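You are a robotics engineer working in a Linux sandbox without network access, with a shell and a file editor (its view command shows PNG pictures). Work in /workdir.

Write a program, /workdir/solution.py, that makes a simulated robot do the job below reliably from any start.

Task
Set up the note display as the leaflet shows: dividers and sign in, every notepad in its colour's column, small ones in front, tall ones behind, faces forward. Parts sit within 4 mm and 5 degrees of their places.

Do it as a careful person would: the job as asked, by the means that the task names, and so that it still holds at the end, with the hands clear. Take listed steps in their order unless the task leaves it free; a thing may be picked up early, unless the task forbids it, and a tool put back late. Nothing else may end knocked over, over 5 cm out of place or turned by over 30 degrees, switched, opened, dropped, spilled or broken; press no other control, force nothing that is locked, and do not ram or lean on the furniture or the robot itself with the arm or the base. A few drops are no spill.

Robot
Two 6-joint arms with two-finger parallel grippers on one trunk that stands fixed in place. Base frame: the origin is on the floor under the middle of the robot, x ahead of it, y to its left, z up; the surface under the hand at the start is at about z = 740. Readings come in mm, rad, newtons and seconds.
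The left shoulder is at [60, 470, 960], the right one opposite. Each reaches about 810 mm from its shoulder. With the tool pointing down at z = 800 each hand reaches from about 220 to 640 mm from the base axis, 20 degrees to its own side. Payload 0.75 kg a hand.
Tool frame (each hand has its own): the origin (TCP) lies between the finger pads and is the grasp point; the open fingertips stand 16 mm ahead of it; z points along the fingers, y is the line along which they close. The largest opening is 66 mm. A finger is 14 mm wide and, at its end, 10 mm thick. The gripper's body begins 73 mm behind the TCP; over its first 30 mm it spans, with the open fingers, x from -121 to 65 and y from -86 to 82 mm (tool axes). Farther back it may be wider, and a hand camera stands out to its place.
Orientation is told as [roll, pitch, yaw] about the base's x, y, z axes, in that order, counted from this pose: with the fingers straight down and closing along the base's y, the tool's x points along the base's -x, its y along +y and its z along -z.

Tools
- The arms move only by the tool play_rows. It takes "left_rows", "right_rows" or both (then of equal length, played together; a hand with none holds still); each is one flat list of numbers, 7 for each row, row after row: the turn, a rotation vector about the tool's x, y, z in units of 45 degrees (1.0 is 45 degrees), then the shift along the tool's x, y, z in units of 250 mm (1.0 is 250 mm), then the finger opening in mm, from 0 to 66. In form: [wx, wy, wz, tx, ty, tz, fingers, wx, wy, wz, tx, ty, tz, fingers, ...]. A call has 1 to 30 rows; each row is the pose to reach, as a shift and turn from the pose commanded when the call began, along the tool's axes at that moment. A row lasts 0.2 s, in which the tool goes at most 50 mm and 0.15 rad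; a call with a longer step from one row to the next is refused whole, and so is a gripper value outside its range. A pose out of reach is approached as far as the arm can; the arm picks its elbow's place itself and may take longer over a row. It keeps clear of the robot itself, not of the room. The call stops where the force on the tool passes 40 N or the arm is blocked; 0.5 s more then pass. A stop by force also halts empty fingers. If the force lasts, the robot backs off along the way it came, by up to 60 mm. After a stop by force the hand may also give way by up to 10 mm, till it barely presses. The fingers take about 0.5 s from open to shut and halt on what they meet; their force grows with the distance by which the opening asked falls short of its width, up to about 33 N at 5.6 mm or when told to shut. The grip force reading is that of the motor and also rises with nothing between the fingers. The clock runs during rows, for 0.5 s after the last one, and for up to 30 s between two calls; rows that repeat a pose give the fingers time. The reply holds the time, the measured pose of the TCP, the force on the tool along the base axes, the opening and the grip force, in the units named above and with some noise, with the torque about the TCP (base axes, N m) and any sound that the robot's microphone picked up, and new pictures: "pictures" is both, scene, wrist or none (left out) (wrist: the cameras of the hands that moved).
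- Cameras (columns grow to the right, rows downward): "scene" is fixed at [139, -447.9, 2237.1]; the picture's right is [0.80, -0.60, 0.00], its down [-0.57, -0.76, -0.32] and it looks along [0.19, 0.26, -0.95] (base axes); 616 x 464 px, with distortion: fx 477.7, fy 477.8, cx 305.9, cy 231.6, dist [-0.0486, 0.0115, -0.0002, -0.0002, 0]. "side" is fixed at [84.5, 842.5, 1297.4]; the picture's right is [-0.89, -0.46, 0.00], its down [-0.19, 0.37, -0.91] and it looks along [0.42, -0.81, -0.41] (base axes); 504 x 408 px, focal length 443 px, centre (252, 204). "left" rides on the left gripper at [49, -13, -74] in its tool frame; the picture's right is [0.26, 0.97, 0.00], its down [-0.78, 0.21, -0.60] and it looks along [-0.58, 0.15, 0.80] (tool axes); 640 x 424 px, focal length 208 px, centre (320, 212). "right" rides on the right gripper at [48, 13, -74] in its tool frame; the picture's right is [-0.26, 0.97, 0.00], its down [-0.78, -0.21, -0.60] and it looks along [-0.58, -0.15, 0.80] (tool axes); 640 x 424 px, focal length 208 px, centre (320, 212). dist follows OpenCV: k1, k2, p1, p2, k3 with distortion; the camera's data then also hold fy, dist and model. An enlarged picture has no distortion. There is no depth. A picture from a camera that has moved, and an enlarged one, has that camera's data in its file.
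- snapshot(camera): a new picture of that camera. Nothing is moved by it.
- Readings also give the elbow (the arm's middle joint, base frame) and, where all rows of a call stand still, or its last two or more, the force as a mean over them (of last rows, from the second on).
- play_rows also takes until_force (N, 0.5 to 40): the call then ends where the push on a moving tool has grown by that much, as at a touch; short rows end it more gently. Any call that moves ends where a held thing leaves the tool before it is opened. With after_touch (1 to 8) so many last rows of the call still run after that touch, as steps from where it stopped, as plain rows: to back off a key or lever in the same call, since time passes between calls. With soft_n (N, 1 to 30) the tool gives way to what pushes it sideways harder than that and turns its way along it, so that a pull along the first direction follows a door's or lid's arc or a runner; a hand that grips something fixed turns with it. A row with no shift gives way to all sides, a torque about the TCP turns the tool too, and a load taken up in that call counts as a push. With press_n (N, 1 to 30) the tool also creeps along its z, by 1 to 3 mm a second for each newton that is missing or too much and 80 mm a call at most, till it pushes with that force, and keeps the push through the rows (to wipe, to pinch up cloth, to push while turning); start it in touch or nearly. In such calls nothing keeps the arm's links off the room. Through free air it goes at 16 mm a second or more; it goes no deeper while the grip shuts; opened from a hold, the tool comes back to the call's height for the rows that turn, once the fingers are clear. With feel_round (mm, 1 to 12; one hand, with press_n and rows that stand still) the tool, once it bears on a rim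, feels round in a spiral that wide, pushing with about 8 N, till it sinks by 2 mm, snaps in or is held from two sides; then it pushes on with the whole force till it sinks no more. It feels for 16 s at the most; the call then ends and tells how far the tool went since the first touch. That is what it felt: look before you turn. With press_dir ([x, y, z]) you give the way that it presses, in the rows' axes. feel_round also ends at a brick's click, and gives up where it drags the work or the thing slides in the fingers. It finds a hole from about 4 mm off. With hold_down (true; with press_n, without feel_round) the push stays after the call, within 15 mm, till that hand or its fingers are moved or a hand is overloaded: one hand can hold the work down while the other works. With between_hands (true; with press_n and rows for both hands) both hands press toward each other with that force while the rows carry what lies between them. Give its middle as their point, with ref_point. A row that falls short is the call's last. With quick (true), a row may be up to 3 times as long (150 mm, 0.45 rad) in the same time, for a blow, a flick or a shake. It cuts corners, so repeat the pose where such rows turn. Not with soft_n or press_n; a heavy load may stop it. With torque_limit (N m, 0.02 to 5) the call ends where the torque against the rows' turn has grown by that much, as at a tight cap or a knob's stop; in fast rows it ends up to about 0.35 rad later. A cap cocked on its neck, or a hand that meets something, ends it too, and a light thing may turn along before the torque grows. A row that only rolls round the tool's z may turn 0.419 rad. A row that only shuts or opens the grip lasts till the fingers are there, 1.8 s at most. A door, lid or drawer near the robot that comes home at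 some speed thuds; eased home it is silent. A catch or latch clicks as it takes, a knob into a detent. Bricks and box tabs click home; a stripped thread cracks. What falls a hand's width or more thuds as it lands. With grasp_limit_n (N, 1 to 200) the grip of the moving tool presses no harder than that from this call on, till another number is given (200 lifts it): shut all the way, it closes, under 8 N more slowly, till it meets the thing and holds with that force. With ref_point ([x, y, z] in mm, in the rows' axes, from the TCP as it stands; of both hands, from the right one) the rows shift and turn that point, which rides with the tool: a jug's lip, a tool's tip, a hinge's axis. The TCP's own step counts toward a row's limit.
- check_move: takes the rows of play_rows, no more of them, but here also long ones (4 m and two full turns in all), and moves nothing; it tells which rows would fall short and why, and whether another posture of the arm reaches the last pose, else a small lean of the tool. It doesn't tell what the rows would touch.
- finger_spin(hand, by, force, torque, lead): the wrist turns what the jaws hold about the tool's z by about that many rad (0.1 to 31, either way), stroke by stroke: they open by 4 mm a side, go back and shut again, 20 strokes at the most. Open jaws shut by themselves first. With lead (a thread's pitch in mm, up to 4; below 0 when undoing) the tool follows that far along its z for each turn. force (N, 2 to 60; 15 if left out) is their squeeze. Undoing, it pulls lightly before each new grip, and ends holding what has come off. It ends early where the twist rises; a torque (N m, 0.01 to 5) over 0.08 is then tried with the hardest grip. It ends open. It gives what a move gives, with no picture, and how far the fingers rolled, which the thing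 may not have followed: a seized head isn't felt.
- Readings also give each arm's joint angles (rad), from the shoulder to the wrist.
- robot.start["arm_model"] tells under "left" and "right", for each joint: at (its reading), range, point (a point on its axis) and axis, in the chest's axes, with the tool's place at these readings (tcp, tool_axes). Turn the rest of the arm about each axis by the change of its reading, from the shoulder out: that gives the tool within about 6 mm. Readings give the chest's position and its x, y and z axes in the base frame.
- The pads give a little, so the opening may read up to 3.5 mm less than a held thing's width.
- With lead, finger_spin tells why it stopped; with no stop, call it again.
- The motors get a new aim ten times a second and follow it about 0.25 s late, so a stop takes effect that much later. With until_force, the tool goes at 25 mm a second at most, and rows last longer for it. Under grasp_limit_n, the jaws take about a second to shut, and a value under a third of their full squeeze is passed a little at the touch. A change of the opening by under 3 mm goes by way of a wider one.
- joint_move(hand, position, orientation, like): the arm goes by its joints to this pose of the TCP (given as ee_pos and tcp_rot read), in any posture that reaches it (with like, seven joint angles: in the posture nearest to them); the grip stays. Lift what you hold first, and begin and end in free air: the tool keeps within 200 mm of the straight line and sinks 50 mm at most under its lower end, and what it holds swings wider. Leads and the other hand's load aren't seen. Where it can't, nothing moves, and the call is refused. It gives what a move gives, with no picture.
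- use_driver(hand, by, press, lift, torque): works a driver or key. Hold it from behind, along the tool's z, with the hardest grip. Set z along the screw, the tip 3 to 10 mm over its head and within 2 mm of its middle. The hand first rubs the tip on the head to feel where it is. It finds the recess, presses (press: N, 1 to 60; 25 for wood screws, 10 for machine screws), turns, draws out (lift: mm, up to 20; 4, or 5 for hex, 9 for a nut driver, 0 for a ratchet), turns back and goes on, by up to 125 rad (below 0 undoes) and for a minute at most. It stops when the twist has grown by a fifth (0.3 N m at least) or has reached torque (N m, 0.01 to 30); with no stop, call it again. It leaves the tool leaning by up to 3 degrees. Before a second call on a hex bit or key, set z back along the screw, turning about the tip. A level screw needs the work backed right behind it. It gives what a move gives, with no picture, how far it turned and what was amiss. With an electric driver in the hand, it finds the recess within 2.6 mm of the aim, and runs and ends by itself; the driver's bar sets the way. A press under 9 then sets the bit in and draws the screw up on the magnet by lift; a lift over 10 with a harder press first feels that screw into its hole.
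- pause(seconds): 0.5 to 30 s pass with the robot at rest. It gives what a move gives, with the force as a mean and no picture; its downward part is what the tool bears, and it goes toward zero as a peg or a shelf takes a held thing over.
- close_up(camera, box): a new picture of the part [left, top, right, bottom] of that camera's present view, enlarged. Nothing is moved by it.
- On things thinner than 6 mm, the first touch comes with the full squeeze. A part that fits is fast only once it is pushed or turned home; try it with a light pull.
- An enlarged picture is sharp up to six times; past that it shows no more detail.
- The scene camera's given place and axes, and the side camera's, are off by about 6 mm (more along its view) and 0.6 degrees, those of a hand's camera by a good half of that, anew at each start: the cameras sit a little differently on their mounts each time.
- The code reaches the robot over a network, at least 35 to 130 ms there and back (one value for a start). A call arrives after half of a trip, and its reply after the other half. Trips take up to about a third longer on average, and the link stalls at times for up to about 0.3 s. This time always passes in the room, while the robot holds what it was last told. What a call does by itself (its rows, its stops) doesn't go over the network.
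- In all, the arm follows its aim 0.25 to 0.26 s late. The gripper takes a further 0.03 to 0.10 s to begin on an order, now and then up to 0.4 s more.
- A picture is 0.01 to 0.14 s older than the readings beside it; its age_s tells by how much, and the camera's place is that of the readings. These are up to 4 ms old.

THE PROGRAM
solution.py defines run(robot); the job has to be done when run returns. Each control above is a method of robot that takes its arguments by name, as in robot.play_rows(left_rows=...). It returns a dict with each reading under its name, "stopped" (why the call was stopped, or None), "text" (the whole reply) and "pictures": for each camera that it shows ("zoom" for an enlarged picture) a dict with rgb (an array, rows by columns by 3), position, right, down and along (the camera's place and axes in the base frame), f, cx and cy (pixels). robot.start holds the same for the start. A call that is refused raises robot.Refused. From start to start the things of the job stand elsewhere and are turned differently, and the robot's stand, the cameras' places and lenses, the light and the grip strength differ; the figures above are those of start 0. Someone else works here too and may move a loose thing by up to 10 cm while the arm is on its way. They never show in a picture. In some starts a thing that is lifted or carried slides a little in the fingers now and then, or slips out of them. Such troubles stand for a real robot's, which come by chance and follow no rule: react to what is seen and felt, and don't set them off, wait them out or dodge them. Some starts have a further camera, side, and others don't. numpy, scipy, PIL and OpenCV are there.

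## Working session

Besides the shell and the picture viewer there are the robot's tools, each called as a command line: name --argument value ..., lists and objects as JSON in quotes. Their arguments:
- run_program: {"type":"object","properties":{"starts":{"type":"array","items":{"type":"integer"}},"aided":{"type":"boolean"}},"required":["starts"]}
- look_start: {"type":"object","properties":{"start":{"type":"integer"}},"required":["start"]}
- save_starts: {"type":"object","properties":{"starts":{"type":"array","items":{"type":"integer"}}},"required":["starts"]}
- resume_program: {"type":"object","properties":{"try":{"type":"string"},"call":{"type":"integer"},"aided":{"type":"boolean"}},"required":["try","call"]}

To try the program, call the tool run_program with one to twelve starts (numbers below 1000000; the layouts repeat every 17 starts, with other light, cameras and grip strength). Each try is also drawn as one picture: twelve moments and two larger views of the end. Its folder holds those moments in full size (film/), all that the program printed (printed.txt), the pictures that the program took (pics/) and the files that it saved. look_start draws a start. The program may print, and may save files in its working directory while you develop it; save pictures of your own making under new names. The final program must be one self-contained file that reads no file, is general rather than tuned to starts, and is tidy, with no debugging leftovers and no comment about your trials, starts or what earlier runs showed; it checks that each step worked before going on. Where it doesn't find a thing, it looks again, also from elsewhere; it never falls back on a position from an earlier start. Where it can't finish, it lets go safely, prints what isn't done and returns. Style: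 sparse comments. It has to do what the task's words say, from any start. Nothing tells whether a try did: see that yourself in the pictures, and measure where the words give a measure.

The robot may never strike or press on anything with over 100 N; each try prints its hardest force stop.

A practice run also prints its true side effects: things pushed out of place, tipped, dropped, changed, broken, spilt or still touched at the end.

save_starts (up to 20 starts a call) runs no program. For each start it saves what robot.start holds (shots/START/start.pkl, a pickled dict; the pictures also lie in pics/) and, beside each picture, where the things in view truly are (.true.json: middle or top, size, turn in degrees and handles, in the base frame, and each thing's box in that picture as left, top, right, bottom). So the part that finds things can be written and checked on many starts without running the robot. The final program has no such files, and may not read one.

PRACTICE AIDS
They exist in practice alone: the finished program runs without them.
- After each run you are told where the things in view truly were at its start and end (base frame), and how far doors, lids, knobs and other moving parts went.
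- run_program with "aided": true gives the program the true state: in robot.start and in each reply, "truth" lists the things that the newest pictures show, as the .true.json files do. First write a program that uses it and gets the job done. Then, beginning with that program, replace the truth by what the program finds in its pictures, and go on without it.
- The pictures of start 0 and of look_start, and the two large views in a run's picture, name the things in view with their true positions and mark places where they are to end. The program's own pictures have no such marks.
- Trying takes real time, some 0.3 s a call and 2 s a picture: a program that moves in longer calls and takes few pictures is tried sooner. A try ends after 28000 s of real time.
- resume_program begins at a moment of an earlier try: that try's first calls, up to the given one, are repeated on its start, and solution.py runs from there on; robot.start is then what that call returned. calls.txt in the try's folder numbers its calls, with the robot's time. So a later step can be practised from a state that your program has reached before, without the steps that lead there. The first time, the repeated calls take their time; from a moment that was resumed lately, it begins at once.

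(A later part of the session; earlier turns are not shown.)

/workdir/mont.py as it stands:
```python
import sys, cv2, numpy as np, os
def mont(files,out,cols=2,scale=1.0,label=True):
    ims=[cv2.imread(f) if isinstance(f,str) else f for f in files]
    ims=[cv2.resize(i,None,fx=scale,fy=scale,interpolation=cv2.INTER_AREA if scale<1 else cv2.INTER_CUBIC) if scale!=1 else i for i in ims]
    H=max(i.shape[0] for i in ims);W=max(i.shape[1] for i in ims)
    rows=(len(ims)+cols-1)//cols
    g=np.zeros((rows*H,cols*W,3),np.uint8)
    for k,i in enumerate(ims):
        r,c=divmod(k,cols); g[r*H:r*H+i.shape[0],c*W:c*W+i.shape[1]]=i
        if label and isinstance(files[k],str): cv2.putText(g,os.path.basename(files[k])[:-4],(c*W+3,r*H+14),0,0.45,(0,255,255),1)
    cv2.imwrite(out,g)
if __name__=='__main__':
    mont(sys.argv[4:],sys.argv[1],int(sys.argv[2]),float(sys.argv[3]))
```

View /workdir/runs/035_start34/film.png

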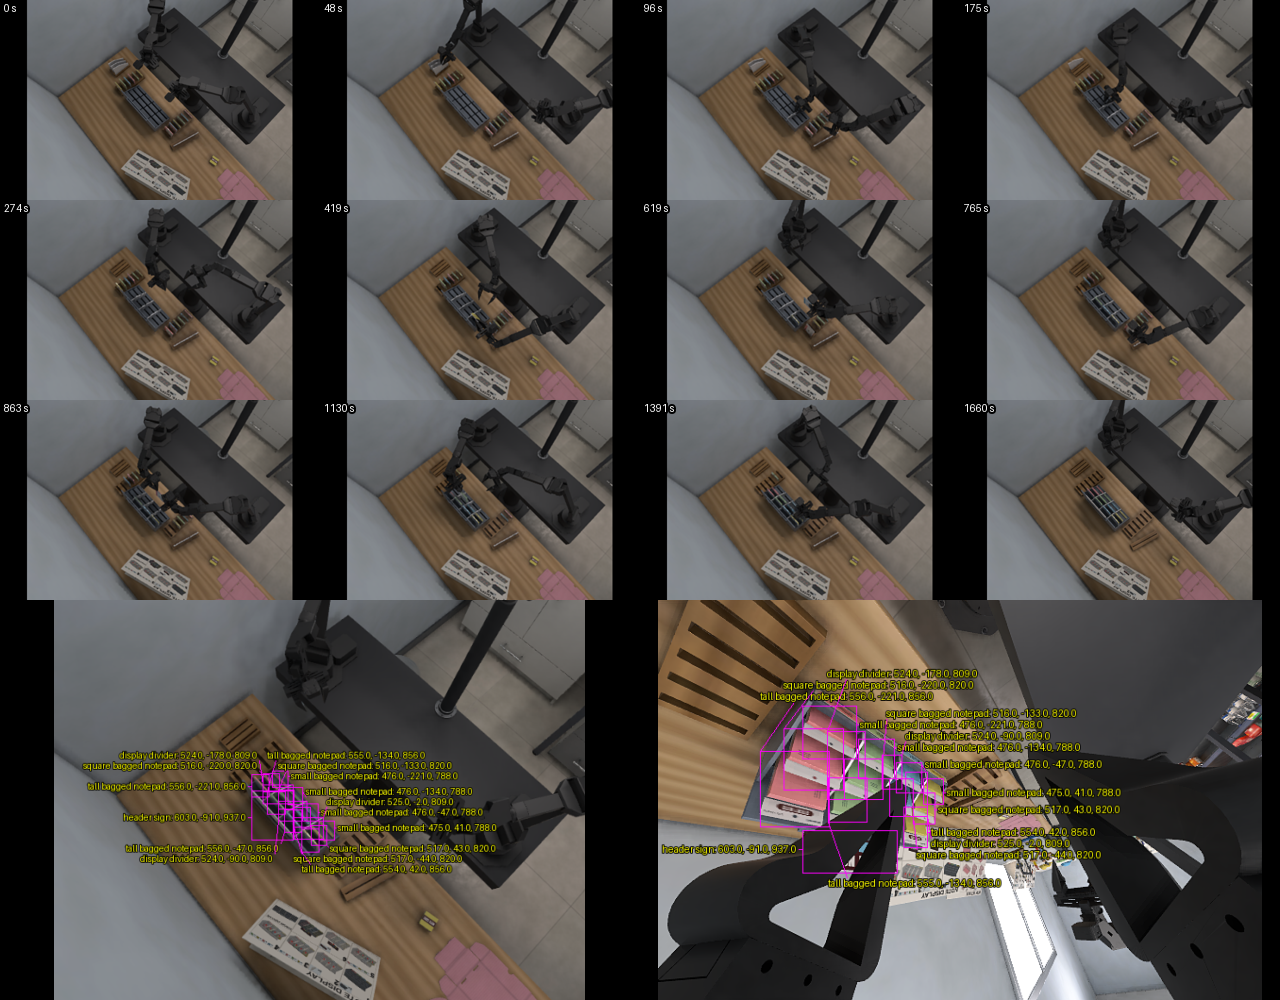

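```bash
cd /workdir && f=runs/035_start34/trace.txt; a=$(grep -n "FOUND yellow tall" $f | cut -d: -f1); b=$(grep -n "PLACED yellow tall" $f | cut -d: -f1); sed -n "${a},${b}p" $f | grep -vE "^  (route|arrived|post|settled|review)" | sed 's/ notepad//; s/-0\.0\b/0/g; s/\b0\.0\b/0/g; s/\.0\b//g; s/\b0\./\./g; s/, / /g; s/[()]//g; s/'"'"'//g' | grep -vE "^  look" | cut -c1-190 | head -70
```

```text
FOUND yellow tall 1.36 astray [-14.5 -.1 .3 592.1 -352.1 755.8] 
PLAN yellow tall 10.65 |r tilt 40 lean 0 roll -1 th .5 at [5 -20 110] |l tilt -60 lean 0 roll 1 th .5 at [5 20 115] [0 1.5] [425.3 -61.8 862.2]
CLOSED yellow tall .2 19.9 [.4 -.1 0 -.4 -.6 -.1]
INHAND 19.7 [.2 -1.9 .5 -2.1 .3 -4.7]
CLOSED yellow tall 0 19.7 [-.1 -.1 .2 .1 -.2 1.6]
INHAND 19.9 [.7 -.1 .1 -.8 -.1 .1]
  DOWN 63 70.49 [.1 -1.1 -.2 -2.2 -.1 70.5]
BLOCKED tall 0 70 70.4 [.1 -1.1 -.1 -2 .1 70.4]
  DOWN 63 51.13 [.9 1.7 .8 -8 2.5 51.1]
SLID IN 51.03
  DOWN 12 39.46 [-2.1 .6 -.2 -4.3 -12 39.5]
BLOCKED tall 1 19 37.96 [5.8 6 1.5 -14.4 3.9 38]
  DOWN 12 36.46 [-2.1 .3 .7 -1.2 -10.7 36.5]
  wider left [.63 .63 .63]
  wider left [.62 .62 .62]
  DOWN 12 30.69 [-1.6 .8 .5 -1.1 -6.3 30.7]
  wider left [.55 .56 .55]
  wider left [.52 .52 .52]
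  wider left [.51 .52 .52]
BLOCKED tall 1 19 28.56 [5.5 4.8 2.9 -10.4 8.1 28.6]
  DOWN 12 27.08 [-1.7 1.4 -.1 -2.9 -4.7 27.1]
  wider left [.48 .49 .49]
  wider left [.49 .49 .48]
  wider left [.6 .61 .62]
  DOWN 12 29.25 [-.5 3.2 -.6 -6.3 -1.1 29.2]
BLOCKED tall 1 19 33.36 [2.5 8.7 -4.4 -18.3 5 33.4]
  DOWN 12 34.81 [-1.2 3.1 -.8 -3.1 1.3 34.8]
  DOWN 12 30.75 [-.2 2.7 -.6 -6.3 -2.5 30.8]
BLOCKED tall 1 19 30.43 [-.1 -.6 -.1 .9 -2.4 30.4]
  DOWN 12 29.67 [.1 1.4 -.3 -4 -2.2 29.7]
  DOWN 12 30.32 [-.9 2.4 -.6 -6.8 -2.7 30.3]
BLOCKED tall 1 19 29.91 [-.8 -1.3 .2 1.1 -2.6 29.9]
  DOWN 12 28.49 [-.7 1.6 -.3 -5 -2.8 28.5]
  DOWN 12 24.23 [-.3 2.9 -.7 -7.3 -2.4 24.2]
BLOCKED tall 1 19 23.95 [-.3 -.3 .6 .3 -2.6 23.9]
  DOWN 12 23.04 [-.1 1.5 .3 -3.7 -2.5 23]
TROUBLE the yellow tall does not go in [20.4 2.9 0 65.6] [555.5 36.9 813.1] call 522
  wider left [.61 .61 .61]
  wider left [.62 .62 .61]
  wider left [.62 .61 .62]
PLAN yellow tall 1.67 |l tilt -86 lean 1 roll 1 th .3 at [5 17 117] [0 7]
  wider left [.14 .26 .18]
  wider left [.16 .26 .27]
  wider left [.21 .27 .27]
TROUBLE the yellow tall is not seen in the hand [20.1 0 .1 65.6] [554 37.1 881.6] call 555
PLAN yellow tall 3.07 |l tilt -86 lean 0 roll 1 th .3 at [5 18 116] [0 1.5]
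INHAND 20.1 [-.1 -.2 0 .4 -.2 -1.2]
  DOWN 63 61.26 [.1 .1 -.4 -4.9 -.4 61.3]
  DOWN 12 13.02 [.2 .1 .7 .4 .1 13]
  DOWN 1.5 .31 [.1 0 .5 -1.2 .4 .3]
  wider left [.64 .65 .65]
RELEASE [-.1 .2 .4 -1.1 .5 .2]
PLACED yellow tall .81 [-.2 -.5 .2 .4 .3 -.1]
```

```bash
cd /workdir && f=runs/035_start34/trace.txt; a=$(grep -n "BLOCKED tall 0 70 70.4" $f | head -1 | cut -d: -f1); sed -n "$((a-9)),$((a+16))p" $f | sed 's/ notepad//; s/-0\.0\b/0/g; s/\b0\.0\b/0/g; s/\.0\b//g; s/\b0\./\./g; s/, / /g; s/[()]//g; s/'"'"'//g' | cut -c1-150
```

```text
  look right .8 [-.1 -.1 0 -.4 .3 .1] [.74 [-.1 -.2 .7 1 -1 -1.5] ] 99
INHAND 19.9 [.7 -.1 .1 -.8 -.1 .1]
  settled 2 [0 .3 -.3 -1.8 .6 -1.8]
  look left .74 [-.1 0 0 -.2 -.6 .3] [.77 [0 0 0 0 .1 .3] ] 100
  look right .81 [-.1 0 .1 -1.2 .8 .3] [.77 [0 0 0 0 .1 .3] ] 101
  settled 0 [0 .3 -.4 -1.3 1 -2.1]
  DOWN 63 70.49 [.1 -1.1 -.2 -2.2 -.1 70.5]
  look left .74 [-.1 0 -.1 0 .2 0] [.77 [0 -.1 0 .1 .3 -.1] ] 102
  look right .81 [-.1 0 0 -.6 .3 .1] [.8 [0 -.1 0 .1 .3 -.1] ] 103
BLOCKED tall 0 70 70.4 [.1 -1.1 -.1 -2 .1 70.4]
  DOWN 63 51.13 [.9 1.7 .8 -8 2.5 51.1]
  look left .73 [0 0 -.1 -.1 .2 -.4] [.79 [.1 .2 0 -.2 -.3 -.4] ] 104
  look right .81 [-.1 -.1 0 -.1 .2 0] [.79 [.1 .2 0 -.2 -.3 -.4] ] 105
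SLID IN 51.03
  settled 2 [2 -.1 -.4 2.8 9 -19.4]
  look left .73 [-.2 .1 0 -.2 -.3 -.7] [.8 [4.8 3 .5 -6.3 9.4 -1.1] ] 106
  look right .81 [-.1 .1 0 -.5 .5 .2] [.61 [4.8 3 .5 -6.3 9.4 -1.1] ] 107
  look left .72 [0 0 0 .2 0 .2] [.8 [5.4 3.3 .7 -7 11.4 -1] ] 108
  look right .81 [0 -.1 0 .3 .1 -.1] [.81 [5.4 3.3 .7 -7 11.4 -1] ] 109
  settled 4 [1.7 -.4 0 4.2 10.2 -17.2]
  DOWN 12 39.46 [-2.1 .6 -.2 -4.3 -12 39.5]
  look left .72 [0 -.1 -.1 -.2 .4 .7] [.73 [1.3 4.3 1 -9.1 3.1 -.2] ] 110
  look right .77 [0 .1 0 .2 .5 .6] [.36 [1.3 4.3 1 -9.1 3.1 -.2] ] 111
  look left .73 [.1 0 0 .6 .3 .4] [.81 [8 5.2 1.8 -10.6 17.1 -.3] ] 112
  look right .81 [0 0 0 .2 .1 -.1] [.81 [8 5.2 1.8 -10.6 17.1 -.3] ] 113
BLOCKED tall 1 19 37.96 [5.8 6 1.5 -14.4 3.9 38]
```

```bash
cd /workdir && d=runs/035_start34/ov; python3 mont.py v/a.png 2 .7 $d/103.jpg $d/105.jpg $d/109.jpg $d/113.jpg
```

```text
(no output)
```

View /workdir/v/a.png

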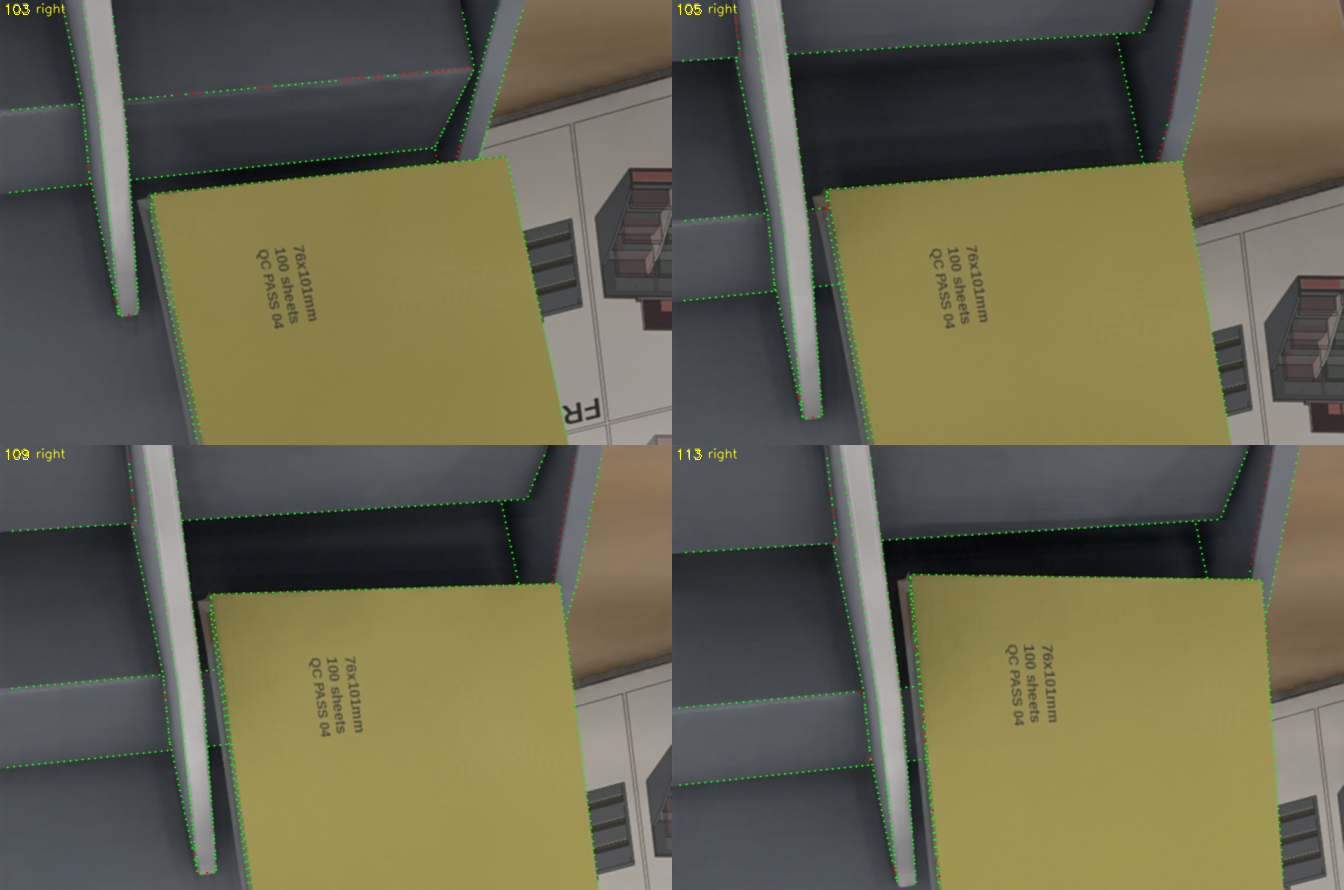

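```bash
cd /workdir && cat > fm.sh <<'E'
sed 's/ notepad//; s/-0\.0\b/0/g; s/\b0\.0\b/0/g; s/\.0\b//g; s/\b0\./\./g; s/, / /g; s/[()]//g; s/'"'"'//g' | cut -c1-${1:-150}
E
chmod +x fm.sh; f=runs/035_start40/trace.txt; a=$(grep -n "PLAN blue small" $f | head -1 | cut -d: -f1); b=$(grep -n "PLACED blue small" $f | cut -d: -f1); sed -n "${a},${b}p" $f | grep -vE "^  (route|arrived|post|review|look|wider)" | ./fm.sh | head -60; echo; for d in runs/035_start3[5-9] runs/035_start41 runs/022_start*; do grep -E "BLOCKED|SLID IN" $d/trace.txt | ./fm.sh | tr '\n' ';' | sed 's/BLOCKED //g'; echo; done
```

```text
PLAN blue small 5.79 |l tilt -40 lean -3 roll 1 th .5 at [1 10 60] [-4.5 4]
  settled 0 [0 .2 -.2 -.8 -1 -.3]
  settled 1 [-.3 .4 -.4 -.2 .7 .1]
CLOSED blue small .2 23.5 [-.4 .3 -.1 -.3 -.2 1]
  settled 1 [-.1 -.2 0 -.1 -.1 -1.6]
  settled 3 [-.2 -.4 .2 1.8 -.8 -.7]
INHAND 22.7 [0 .5 .2 -.3 -.2 .7]
  settled 2 [.2 -.1 .1 .1 0 2.4]
  settled 1 [0 -.2 .2 1.3 -.6 1.7]
  DOWN 53 56.88 [-.4 -4.6 -.1 -3 -1.4 56.9]
BLOCKED small 0 60 55.8 [-.1 -4.4 -.3 -3.7 -.3 55.8]
  settled 2 [.5 .2 0 2.2 2 -.4]
  settled 4 [.3 .3 -.3 -.1 -1 2.8]
  DOWN 12.3 15.29 [-.7 -5 -.2 -.4 -.5 15.3]
  DOWN 4 12.83 [-1.1 -5.5 -.4 1.1 -2.6 12.8]
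  DOWN 4 11.47 [-.9 -5.8 -.3 1.6 -2.4 11.5]
  DOWN 4 9.95 [-.6 -5.6 -.3 1.2 -1.5 9.9]
TROUBLE the blue small does not go in [22.2 .2 .1 66] [477.6 -53.6 760.2] call 978
PLAN blue small 5.09 |l tilt -40 lean -3 roll 1 th .5 at [1 10 60] [-4.5 4]
INHAND 23.1 [-.1 .1 .2 -.1 -.1 .3]
  settled 2 [-.1 -.1 -.2 -.4 -1.3 2]
  settled 2 [.3 -.7 -.3 .8 .2 2.3]
  DOWN 53 54.4 [-.1 -4.3 0 -2.7 0 54.4]
  settled 2 [.2 .4 -.1 .6 .5 -1.6]
  settled 0 [.1 .6 0 .4 .4 -1.2]
  DOWN 12.3 15.84 [0 -5 .1 -.6 -1.3 15.8]
BLOCKED small 1 19.3 15.72 [0 -5 .1 -.6 -1.3 15.7]
  DOWN 4 7.9 [.2 -5.1 -.1 -1.1 -1.1 7.9]
RELEASE [.1 -5.8 -.3 0 -1.3 8]
PLACED blue small .79 [0 .1 -.1 1.1 -1.3 -.2]

tall 0 70 65.69 [.3 -.4 .2 -4.8 .1 65.7];tall 0 70 67.02 [.3 -.4 .2 -2.4 -1.2 67];SLID IN 62.71;sign 1 17.3 16.12 [4.7 .5 .5 .2 .4 8];

tall 0 70 66.52 [0 -.9 0 -1.8 -.8 66.5];
sign 1 17.3 14.73 [2.8 .9 -.5 1.6 -.4 9.8];SLID IN 13.03;
divider 0 83.4 79.25 [.2 -.1 0 -.5 -1.4 79];sign 1 17.3 18.56 [3.3 1.7 .6 0 -.9 12.8];
small 0 60 60.48 [-.4 -4.6 -.1 -2 -1.4 60.5];SLID IN 55.77;sign 0 17.3 15.47 [-3.2 -.9 .4 1.8 -2.1 21.1];sign 1 17.3 13.47 [-3.2 -.5 .4 1 0 7.9];
divider 3 21.5 18.8 [-.2 -.1 -.2 -.1 .1 18.6];SLID IN 14.33;tall 0 70 67.32 [.2 -.2 .4 -1.3 .3 67.3];SLID IN 64.8;small 0 60 56.06 [0 -.8 -.2 -2.2 -1.4 56.1];small 0 60 54.47 [.2 -4.3 -.2 -2.1 .1 54.5];sign 1 17.3 15.68 [3.2 -2.2 -1 1.7 -.5 10];sign 1 17.3 20.55 [3.9 -.8 -.1 .7 -.8 13.8];sign 1 17.3 32.9 [4.4 -.7 1 1.3 1.3 25.3];sign 1 17.3 29.05 [3.3 -1.5 1 2.6 .4 23.4];
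tall 0 70 69.34 [.4 -1 0 -1.2 .2 69.3];SLID IN 56.43;
divider 3 21.5 17.87 [0 -.6 -.7 1 .4 17.8];divider 3 21.5 21.72 [-.2 -.7 -.5 .2 .2 21.5];divider 3 21.5 21.71 [-.2 -.4 -.5 .1 .2 21.5];SLID IN 18.29;tall 1 19 15.95 [.4 -.3 -.5 1.1 .4 15.9];small 0 60 58.65 [.5 -4.6 -.4 -2.3 1.4 58.7];SLID IN 55.91;sign 1 17.3 20.76 [2.9 1.5 0 .8 .5 15.8];sign 1 17.3 19.65 [3.2 -.6 -.5 1.5 .1 14.1];SLID IN 10.72;
small 1 19.3 15.12 [.9 -4.6 -.1 .9 1.2 15.1];small 1 19.3 15.67 [.1 -5.6 .3 1.2 -2 15.7];sign 1 17.3 16.95 [3.3 1.1 -.1 1.3 0 11.2];SLID IN 13.62;
divider 1 58.8 55.59 [.3 .6 -.1 -.4 -2.4 55.5];divider 0 83.4 79.92 [.2 -.4 -.1 -.7 -1.2 79.8];small 0 60 59.5 [.7 -4.8 0 -.2 1.8 59.5];SLID IN 56.51;sign 1 17.3 16.29 [2.6 -1.7 .3 -1.2 .8 11.8];SLID IN 10.26;
divider 3 21.5 23.4 [.1 -.9 -.4 .3 -2.3 23.5];divider 3 21.5 22.77 [.6 -.9 -.4 .3 -1.8 23.4];divider 3 21.5 22.89 [.4 -1 -.4 .3 -1.6 23.3];divider 3 21.5 19.45 [1 -.8 -.2 .4 0 20.5];divider 3 21.5 22.42 [.7 -1 -.4 .3 -1.7 23.2];divider 3 21.5 21.88 [.6 -1 -.4 .3 -.7 22.5];divider 3 21.5 21.29 [-.2 .1 0 -.3 .2 21.1];SLID IN 16.81;divider 1 58.8 56.34 [.6 -.4 0 -.5 -1.6 56.2];SLID IN 52.14;tall 0 70 66.5 [.1 -.2 -.4 -2.7 -.3 66.5];tall 1 19 45.46 [-.1 -5.9 -.2 22.9 2 45.5];tall 1 19 44.58 [.1 -1.3 2.3 4.8 1.5 44.6];tall 1 19 21.16 [.8 -1 -.5 1.4 4 21.2];tall 1 19 17.66 [.2 -.4 .6 .2 4.3 17.7];tall 1 19 20.86 [1.2 -.1 0 -2.7 8 20.9];tall 1 19 20.47 [.6 -.2 -.3 -2.7 9.1 20.5];tall 0 70 70.06 [.4 -.5 -.1 -.7 2.5 70.1];tall 0 70 69.65 [-.2 -1.2 -.4 1.5 -1.1 69.7];tall 0 70 68.81 [-.4 -.4 .1 .7 1.1 68.8];SLID IN 65.5;square 1 19 30.49 [10 3.6 3.6 -18.5 9.7 30.5];square 1 19 39.4 [8.6 6.2 5.3 -1.7 3.2 39.4];square 1 19 40.06 [5.5 -8.3 .5 -5.3 5.1 40.1];square 1 19 41.47 [2.4 -.2 3 -2.1 7 41.5];square 1 19 41.92 [1.1 -4.9 1.9 -4.4 8.1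 41.9];square 1 19 40.8 [2.4 -5.2 1.8 -5.2 9.4 40.8];
divider 0 83.4 81.39 [.6 .3 -.3 -1.1 -2.4 80.9];SLID IN 78.52;sign 0 17.3 13.13 [3 .5 .3 -.2 3 18.3];sign 1 17.3 18.76 [1.8 .6 .1 .3 -.1 15.6];sign 1 17.3 16.15 [2.8 -.4 -.5 1.3 -.5 11.3];SLID IN 14.26;
square 1 19 20.36 [.1 -1.9 -.5 -3.6 .9 20.4];sign 1 17.3 14.68 [3.2 1.1 -.8 1.9 .7 9.2];SLID IN 11.71;
```

```bash
cd /workdir && f=runs/035_start34/trace.txt; a=$(grep -n "TROUBLE the pink tall" $f | head -1 | cut -d: -f1); sed -n "$((a-9)),$((a))p" $f | ./fm.sh; echo; a=$(grep -n "TROUBLE the yellow tall notepad is not seen" $f | head -1 | cut -d: -f1); sed -n "$((a-16)),$((a))p" $f | ./fm.sh; grep -c wider runs/035*/trace.txt | tr '\n' ' '
```

```text
  look left .79 [0 0 0 .4 -.2 .3] [.8 [.1 -.2 -.4 1.4 -.3 -.1] ] 224
PLACED green tall .78 [.1 -.2 -.4 1.4 -.3 -.1]
clock 752.4 cpu 151.54 call 765
PLAN pink tall 5.07 |l tilt -40 lean 0 roll 1 th 9.3 at [0 16 85] |r tilt 60 lean 0 roll -1 th .5 at [5 -10 115] [0 1.5] [427.8 18.8 875]
  route right 2 0 2 2 [19.3 25]
  arrived right [.1 -.1 -.1 1.7 .3 -.8] [.6 -.4 2.1 .4 1.3 -.8]
  route left 1.7 0 1.7 4 [25 4.7]
  arrived left [.5 .3 0 3.5 -2.8 3.7] [.3 .6 1.4 .9 1.1 -1.7]
  look left .69 [-.1 -.1 -.1 .1 -.2 -.6] [.24 [-.1 3.7 0 .8 .5 0] ] 225
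TROUBLE the pink tall is not where it was [.1 20.8 .1 8.8] [534 155.5 746] call 770

  arrived right [.4 -.3 -.5 -.1 1.4 -2.3] [.6 -.4 2.1 .4 1.2 -.8]
  route left 1.86 0 1.86 2 [25 22.5]
  arrived left [.3 .4 .1 1.8 -.6 3.2] [.4 .8 1.2 1.8 1.2 -2.3]
  post right 1.07 [559.6 39.3 860] [430.3 28 952.2]
  route right 3 0 3 2 [25 25]
  arrived right [.1 -.9 -.3 -5.7 -2.5 -2] [1.2 .7 1.1 -1 1 1.5]
  look right .75 [-.1 -.1 0 -.9 -.3 -1.5] [] 157
  wider left [.14 .26 .18]
  look left .23 [1.4 .7 .1 .7 -.9 -1] [.23 [-.9 -.1 -.2 -.1 -2.3 .9] ] 158
  look right .76 [0 -.2 0 -.1 .4 -.2] [.56 [-.9 -.1 -.2 -.1 -2.3 .9] ] 159
  wider left [.16 .26 .27]
  look left .26 [.7 .7 -1.7 -1.4 -1.6 3.2] [.27 [-.1 -3.9 -1.7 8.5 3.5 1.1] ] 160
  look right .76 [-.1 -.2 0 -.3 .8 -.3] [.63 [-.1 -3.9 -1.7 8.5 3.5 1.1] ] 161
  wider left [.21 .27 .27]
  look left .24 [1.5 1.4 0 -.5 .3 1.6] [0 [5.7 -.4 -.1 .8 9.4 0] ] 162
  look right .72 [-.1 -.2 .1 -.6 1 -.3] [.44 [5.7 -.4 -.1 .8 9.4 0] ] 163
TROUBLE the yellow tall is not seen in the hand [20.1 0 .1 65.6] [554 37.1 881.6] call 555
runs/035_start34/trace.txt:23 runs/035_start35/trace.txt:10 runs/035_start36/trace.txt:18 runs/035_start37/trace.txt:8 runs/035_start38/trace.txt:8 runs/035_start39/trace.txt:15 runs/035_start40/trace.txt:9 runs/035_start41/trace.txt:7 
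```

```bash
cd /workdir && d=runs/035_start34/ov; python3 mont.py v/a.png 2 .7 $d/225.jpg $d/158.jpg; cat src/c_vision.py
```

```text
# ---------------------------------------------------------------- pictures

PAINT = {
    'wood': (150, 115, 75), 'rack': (105, 72, 38), 'case': (105, 113, 125), 'floor': (42, 40, 38),
    'hole': (40, 27, 15), 'white': (205, 203, 198), 'finger': (35, 35, 35), 'print': (60, 32, 26),
    'yellow': (190, 180, 75), 'blue': (115, 170, 195), 'green': (145, 190, 125), 'pink': (215, 125, 130),
}
CHROMA = np.eye(3) - 1 / 3


class View:
    """A picture and the frame of the camera that took it."""

    def __init__(self, picture, camera):
        self.camera, self.f = camera, float(picture['f'])
        self.centre = np.array([picture['cx'], picture['cy']]) - .5
        rgb = np.ascontiguousarray(picture['rgb'][:, :, :3])
        if picture.get('dist') is not None:
            K = np.array([[self.f, 0, self.centre[0]], [0, self.f, self.centre[1]], [0, 0, 1]])
            rgb = cv2.undistort(rgb, K, np.array(picture['dist'], float))
        self.size = np.array(rgb.shape[1::-1])
        self.image = cv2.GaussianBlur(rgb.astype(np.float32), (0, 0), .7)
        self._gaps, self.hiders = None, []
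        self.n = TRUTH.get('pics', 0) - 1  # dev

    def freeze(self, arms):
        """Keeps the camera and the arms as they are now, so that the view holds after they have moved."""
        self.camera = Node(self.camera.world())
        self.hiders = [Node(node.world(), None, node.shape) for arm in arms for node in arm.bodies]
        return self

    def project(self, local):
        return local[..., :2] / np.maximum(local[..., 2:], 1e-3) * self.f + self.centre

    def pixel(self, points):
        return self.project(apply(inv(self.camera.world()), points))

    def rays(self, px):
        return np.c_[(px - self.centre) / self.f, np.ones(len(px))] @ self.camera.world()[:3, :3].T

    def inside(self, px, margin=3):
        return ((px > margin) & (px < self.size - 1 - margin)).all(-1)

    def colours(self, px):
        grid = px.reshape(len(px), -1, 2).astype(np.float32)
        got = cv2.remap(self.image, grid[..., 0], grid[..., 1], cv2.INTER_LINEAR, borderMode=cv2.BORDER_REPLICATE)
        return got.reshape(px.shape[:-1] + (3,))

    def gaps(self):
        """For 16 directions of rising brightness, and 8 without sign, the distance to the next such edge."""
        if self._gaps is None:
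            soft = np.log(cv2.GaussianBlur(self.image, (0, 0), .7) + 15)
            gx, gy = (cv2.Sobel(soft, cv2.CV_32F, *d) / 8 for d in ((1, 0), (0, 1)))
            dx, dy = gx[..., 0], gy[..., 0]
            for k in (1, 2):
                steeper = gx[..., k] ** 2 + gy[..., k] ** 2 > dx ** 2 + dy ** 2
                dx, dy = np.where(steeper, gx[..., k], dx), np.where(steeper, gy[..., k], dy)
            y, x = np.nonzero(cv2.Canny((dx * 4000).astype(np.int16), (dy * 4000).astype(np.int16), 50, 100, L2gradient=True))
            dx, dy = dx[y, x], dy[y, x]
            angle = np.arctan2(dy, dx) + np.pi * (dx * gx[y, x].sum(1) + dy * gy[y, x].sum(1) < 0)
            self._gaps = np.full((24, self.size[1] + 2, self.size[0] + 2), 255, np.uint8)
            for k in range(16):
                blank, like = np.ones(soft.shape[:2], np.uint8), np.cos(angle - k * np.pi / 8) > .945
                blank[y[like], x[like]] = 0
                self._gaps[k, 1:-1, 1:-1] = cv2.convertScaleAbs(np.minimum(cv2.distanceTransform(blank, cv2.DIST_L2, 3), 64), alpha=4, beta=-.4)
            self._gaps[16:] = np.minimum(self._gaps[:8], self._gaps[8:16])
        return self._gaps


def close_view(robot, name, wide, points, least=.2):
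    """An enlarged picture of the part of a view that holds these points."""
    px = wide.pixel(points)
    lo, hi = np.clip(px.min(0), 0, wide.size), np.clip(px.max(0), 0, wide.size)
    half = wide.size * np.clip(((hi - lo) / wide.size).max(), least, 1) / 2
    middle = np.clip((lo + hi) / 2, half, wide.size - half)
    reply = robot.close_up(camera=name, box=np.round(np.r_[middle - half, middle + half]).astype(int).tolist())
    return View(reply['pictures']['zoom'], wide.camera)


def cast(origin, rays, bodies):
    """Where rays first meet the bodies: distance in ray lengths, body, solid and the face's normal."""
    n = len(rays)
    depth, body, solid, normal = np.full(n, np.inf), np.full(n, -1), np.zeros(n, int), np.tile(UP, (n, 1))
    frames, middles, halves = bounds(bodies)
    middles -= origin
    along = middles @ (rays / norm(rays, axis=1, keepdims=True)).T
    passing = np.maximum(along, 0) ** 2 >= ((middles ** 2).sum(1) - (halves ** 2).sum(1))[:, None]
    for b in np.flatnonzero(passing.any(1)):
        W, shape, near = frames[b], bodies[b].shape, np.flatnonzero(passing[b])
        o, d = (origin - W[:3, 3]) @ W[:3, :3], W[:3, :3].T @ rays[near].T + 1e-12
        t0, t1 = (shape.lo - o)[:, None] / d, (shape.hi - o)[:, None] / d
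        within = np.maximum(np.minimum(t0, t1).max(0), 0) <= np.maximum(t0, t1).min(0)
        if not within.any():
            continue
        near, planes = near[within], shape.planes
        slope = planes[..., :3] @ d[:, within] + 3e-14
        t = -(planes[..., :3] @ o + planes[..., 3])[..., None] / slope
        entering = np.where(slope < 0, t, -np.inf)
        enter = entering.max(1)
        enter[(enter > np.where(slope > 0, t, np.inf).min(1)) | (enter < 0)] = np.inf
        closer = np.flatnonzero(enter.min(0) < depth[near])
        k, hit = enter[:, closer].argmin(0), near[closer]
        depth[hit], body[hit], solid[hit] = enter[k, closer], b, k
        normal[hit] = planes[k, entering[k, :, closer].argmax(1), :3] @ W[:3, :3].T
    return depth, body, solid, normal


def stuff_at(bodies, body, solid):
    names = [node.colour if s.stuff == 'paper' else s.stuff for node in bodies for s in node.shape.solids] + [None]
    starts = np.cumsum([0] + [len(node.shape.solids) for node in bodies])
    return np.array(names, dtype='U8')[starts[body] + solid]


class Marks:
    """The points on the bodies' edges that a view should show, and the change of colour expected across each."""

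    def __init__(self, view, bodies, spacing=5., only=None):
        self.view, self.bodies = view, bodies + view.hiders
        bodies, C = self.bodies, view.camera.world()
        eye, found = C[:3, 3], []
        for b, node in enumerate(bodies):
            if only is not None and node not in only:
                continue
            s, M = node.shape, inv(C) @ node.world()
            local, ray = apply(M, s.at), s.at - inv(M)[:3, 3]
            px = view.project(local)
            length = norm(view.project(local + s.step @ M[:3, :3].T) - px, axis=1)
            ok = (s.drawn & (local[:, 2] > 15) & view.inside(px, 6) & (length * local[:, 2] > .25 * view.f)
                  & (np.minimum((ray * s.side_a).sum(1), (ray * s.side_b).sum(1)) < 0))
            i = np.flatnonzero(ok)
            i = i[np.diff(np.floor(np.cumsum(np.r_[spacing / 2, length[i]]) / spacing)) > 0]
            found.append(np.c_[np.full(len(i), b), s.owner[i], s.at[i], s.step[i]])
        found = np.vstack(found)
        self.body, self.solid = found[:, 0].astype(int), found[:, 1].astype(int)
        self.at, self.step = found[:, 2:5], found[:, 5:]
        self.update()
        rays = view.rays(self.px)
        self.keep((cast(eye, rays, bodies)[0] - self.depth) * norm(rays, axis=1) > -.6)
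        rays = view.rays(np.vstack([self.px - 1.5 * self.normal, self.px + 1.5 * self.normal]))
        depth, body, solid, normal = cast(eye, rays, bodies)
        stuff = stuff_at(bodies, body, solid)
        ground = eye + rays * ((TABLE - eye[2]) / np.minimum(rays[:, 2], -1e-6))[:, None]
        stuff[(body < 0) & (norm(ground - np.tile(self.world, (2, 1)), axis=1) < 110)] = 'wood'
        names, which = np.unique(stuff, return_inverse=True)
        paint = np.log([PAINT.get(n, (np.nan,) * 3) for n in names]).reshape(-1, 3)[which] + .3 * (np.clip(normal[:, 2:], -.5, 1) - 1)
        (sa, sb), (na, nb), (pa, pb), (da, db) = (np.split(a, 2) for a in (stuff, normal, paint, depth))
        own = stuff_at(bodies, self.body, self.solid)
        flat = (sa == sb) & ((na * nb).sum(1) > .9)
        hidden = (sa == 'mask') | (sb == 'mask') | (((sa == 'finger') | (sb == 'finger')) & (own != 'finger'))
        self.change = np.nan_to_num(pb - pa)
        self.change[(sa == sb) & (np.abs(na[:, 2] - nb[:, 2]) < .5)] = 0
        self.change[sa == 'finger'], self.change[sb == 'finger'] = 1, -1
        self.keep(~hidden & ~(flat & (np.abs(np.minimum(da, 1e5) - np.minimum(db, 1e5)) < 8))
                  & ~((sa == 'finger') & (sb == 'finger')))

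    def keep(self, which):
        for name in ('body', 'solid', 'at', 'step', 'world', 'depth', 'px', 'normal', 'change'):
            if hasattr(self, name):
                setattr(self, name, getattr(self, name)[which])

    def update(self):
        W = np.array([node.world() for node in self.bodies])[self.body]
        self.world = np.einsum('nij,nj->ni', W[:, :3, :3], self.at) + W[:, :3, 3]
        local = apply(inv(self.view.camera.world()), self.world)
        self.depth, self.px = local[:, 2], self.view.project(local)
        along = self.view.pixel(self.world + .1 * np.einsum('nij,nj->ni', W[:, :3, :3], self.step)) - self.px
        self.normal = along[:, ::-1] * [-1, 1] / norm(along, axis=1, keepdims=True)

    def kinds(self):
        """Which of the view's maps of gaps each point belongs to."""
        bright = self.change.mean(1)
        turned = np.arctan2(self.normal[:, 1], self.normal[:, 0]) + np.pi * (bright < 0)
        kind = np.round(turned / (np.pi / 8)).astype(int) % 16
        return np.where(np.abs(bright) > .25, kind, 16 + kind % 8)

    def motion(self, free):
        """How far each point moves in the picture for each free way of the frames."""
        view, columns = self.view, []
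        C = view.camera.world()
        for node, L in free:
            W = node.world()
            sign = np.array([b.under(node) for b in self.bodies], float)[self.body] - view.camera.under(node)
            w, v = (W[:3, :3] @ L[:3]).T, (W[:3, :3] @ L[3:]).T
            columns.append((np.cross(w[None], (self.world - W[:3, 3])[:, None]) + v) * sign[:, None, None])
        d = np.concatenate(columns, 1) @ C[:3, :3]
        return (view.f * d[..., :2] - (self.px - view.centre)[:, None] * d[..., 2:]) / self.depth[:, None, None]

    def edges(self, reach):
        """The edges that cross each point's normal: their offsets and how well they suit."""
        s = np.arange(-reach - 3, reach + 3.1, .5)
        line = self.px[:, None] + s[:, None] * self.normal[:, None]
        along = self.normal[:, None, ::-1] * [1, -1]
        strip = sum(self.view.colours(line + a * along) for a in (-2, -1, 0, 1, 2)) / 5
        slope = norm(strip[:, 2:] - strip[:, :-2], axis=2)
        a, b, c = slope[:, 2:-4], slope[:, 3:-3], slope[:, 4:-2]
        offset = s[4:-4] + .25 * np.clip((c - a) / np.maximum(2 * b - a - c, 1e-6), -1, 1)
        change = np.log((strip[:, 7:-1] + 10) / (strip[:, 1:-7] + 10))
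        strength = b / (strip[:, 4:-4].mean(2) + 15)
        weight = np.where((b >= a) & (b > c) & (strength > .015), strength / (strength + .06), 0)
        scale = CHROMA + .6 / 3
        seen, meant = change @ scale, (self.change @ scale)[:, None]
        size = norm(meant, axis=2)
        agree = (seen * meant).sum(2) / (norm(seen, axis=2) * size + 1e-9)
        weight *= np.where(size > .05, np.clip(.55 + .7 * agree, .05, 1), .7) * self.view.inside(line[:, 4:-4], 2)
        best = np.argsort(-weight, 1)[:, :5]
        return np.take_along_axis(offset, best, 1), np.take_along_axis(weight, best, 1)


class Fit:
    """Moves free frames, each with its spread, till the bodies' edges lie on those of the views."""

    def __init__(self, views, bodies, free, only=None):
        self.views, self.bodies, self.free, self.only = views, bodies, free, only
        self.rest = [node.T.copy() for node, L in free]
        self.cuts = np.cumsum([0] + [L.shape[1] for node, L in free])
        self.d = np.zeros(self.cuts[-1])
        self.score, self.hits = 0., []
        self.cov = np.eye(len(self.d))

    def set(self, d):
        self.d = d
        for (node, L), T, a, b in zip(self.free, self.rest, self.cuts, self.cuts[1:]):
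            node.T = T @ twist(L @ d[a:b])

    def marks(self, spacing):
        found = [Marks(view, self.bodies, spacing, self.only) for view in self.views]
        return [m for m in found if len(m.px)]

    def guesses(self, count=4, tries=6000, spacing=9., width=1.3):
        """The best few values of the free frames by distance to edges of like direction, with their scores."""
        marks = self.marks(spacing)
        if not marks:
            return []
        rng = np.random.default_rng(0)
        parts = []
        for m in marks:
            m.keep(rng.permutation(len(m.px))[:350])
            parts.append((m, m.motion(self.free), m.kinds()))
        J = np.concatenate([j for m, j, kind in parts])
        gain, axes = np.linalg.eigh(np.einsum('nki,nli->kl', J, J) / len(J))
        gain = np.sqrt(np.maximum(gain, 1e-9))

        def rate(D, radius):
            table = np.exp(-.5 * (np.arange(256) / 4 / radius) ** 2).astype(np.float32)
            total = 0
            for m, j, kind in parts:
                gaps = m.view.gaps()
                x, y = (np.clip(m.px[:, i] + 1.5 + (D - self.d) @ j[..., i].T, 0, m.view.size[i] + 1).astype(np.int32)
                        for i in (0, 1))
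                total = total + table[gaps[kind, y, x]].sum(1)
            return total / len(J) - .002 * (D ** 2).sum(1)

        radius = np.clip(gain.max() / 5, 1.5, 5)
        D = self.d + rng.normal(size=(tries, len(gain))) * width * np.minimum(1, gain / radius) @ axes.T
        while True:
            order = np.argsort(-rate(D, radius))[:600]
            kept = []
            for d in D[order]:
                if all(norm((d - k) @ axes * gain) > 2.2 * radius for k in kept):
                    kept.append(d)
                    if len(kept) == 3 * count:
                        break
            if radius < 1.3:
                kept = np.array(kept[:count])
                return list(zip(rate(kept, radius), kept))
            step = np.minimum(.7 * radius / gain, .6)
            D = np.vstack([k + np.vstack([0 * k, rng.normal(size=(200, len(gain))) * step @ axes.T]) for k in kept])
            radius *= .72

    def refine(self, reaches=(6, 3), spacing=5.):
        for reach in reaches:
            marks = self.marks(spacing)
            if not marks:
                self.score, self.hits = 0., []
                return self
            J = np.concatenate([np.einsum('nki,ni->nk', m.motion(self.free), m.normal) for m in marks])
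            offset, weight = (np.concatenate(a) for a in zip(*(m.edges(reach) for m in marks)))
            noise = np.concatenate([np.hypot(.6, .2 * m.view.f / m.depth) for m in marks])
            step = np.zeros(len(self.d))
            for wide in np.r_[np.linspace(reach * .45, 0, 7), 0, 0]:
                miss = offset - (J @ step)[:, None]
                sigma = np.hypot(noise, wide)
                like = weight * np.exp(-.5 * (miss / sigma[:, None]) ** 2)
                like /= like.sum(1, keepdims=True) + .12
                w = 1 / (2.5 * sigma) ** 2
                H = J.T @ (J * (w * like.sum(1))[:, None]) + np.eye(len(step))
                step += np.linalg.solve(H, J.T @ (w * (like * miss).sum(1)) - self.d - step)
            self.set(self.d + step)
        self.cov, self.score = np.linalg.inv(H), like.sum(1).mean()
        self.hits = list(zip(marks, np.split(like.sum(1), np.cumsum([len(m.px) for m in marks]))))
        return self

    def share(self, nodes, camera=None):
        """The share of these bodies' edges that lie on edges of the pictures (of one camera, if given)."""
        wanted = np.array([body in nodes for body in self.bodies])
        hits = np.concatenate([[]] + [hit[wanted[m.body]] for m, hit in self.hits if camera in (None, m.view.camera)])
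        return hits.sum() / (len(hits) + 2)

    def search(self, count=3, **options):
        results = []
        for d in [self.d] + [d for rating, d in self.guesses(count, **options)]:
            self.set(d)
            self.refine((5, 3), 9.)
            results.append((self.score - .002 * self.d @ self.d, self.d))
        self.set(max(results, key=lambda r: r[0])[1])
        return self.refine((4, 3))

    def spread_of(self, node):
        k = [n for n, L in self.free].index(node)
        a, b = self.cuts[k:k + 2]
        return self.free[k][1] @ np.linalg.cholesky(self.cov[a:b, a:b])


def best_fit(views, bodies, part, doubt, starts):
    """The best of the fits of one part from these poses."""
    rated = []
    for T in starts:
        part.T = T
        fit = Fit(views, bodies, [(part, doubt)], [part])
        rated.append((max(fit.guesses(1, 1500) + [(0, None)], key=lambda g: g[0])[0] if len(starts) > 3 else 0, len(rated), fit))
    found = []
    for rating, i, fit in sorted(rated, reverse=True)[:3]:
        fit.set(fit.d)
        found.append((fit.search().share([part]), i, fit))
    fit = max(found)[2]
    fit.set(fit.d)
    return fit


def comb(view, root, bodies, xs, ys, yaws, step=4., count=5):
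    """Looks over a patch of the table for a thing that stands on it, puts it there and gives the score."""
    grid = np.array(list(itertools.product(np.arange(*xs, step), np.arange(*ys, step), [0])), np.float32)
    middle, C, found = grid.mean(0), view.camera.world(), []
    radius = .6 * step * view.f / norm(C[:3, 3] - middle - TABLE * UP)
    table = np.exp(-.5 * (np.arange(256) / 4 / radius) ** 2).astype(np.float32)
    offsets = ((grid - middle) @ C[:3, :3]).astype(np.float32)[:, None]
    for yaw in yaws:
        root.T = shift(middle[0], middle[1], TABLE) @ turn(z=yaw)
        m = Marks(view, bodies, 7.)
        if not len(m.px):
            continue
        m.keep(np.random.default_rng(0).permutation(len(m.px))[:220])
        px = view.project(apply(inv(C), m.world).astype(np.float32) + offsets)
        x, y = (np.clip(px[..., i] + 1.5, 0, view.size[i] + 1).astype(np.int32) for i in (0, 1))
        rating = table[view.gaps()[m.kinds(), y, x]].mean(1)
        found += [(rating[i], *grid[i, :2], yaw) for i in np.argsort(-rating)[:30]]
    kept, results = [], [(0., root.T)]
    for rating, x, y, yaw in sorted(found, reverse=True):
        if len(kept) < count and all(np.hypot(x - a, y - b) + 2 * abs(yaw - c) > 14 for a, b, c in kept):
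            kept.append((x, y, yaw))
            root.T = shift(x, y, TABLE) @ turn(z=yaw)
            results.append((Fit([view], bodies, [(root, spread((.5, .5, 3), 5))]).refine((5, 3, 3)).score, root.T))
    score, root.T = max(results, key=lambda r: r[0])
    return score
```

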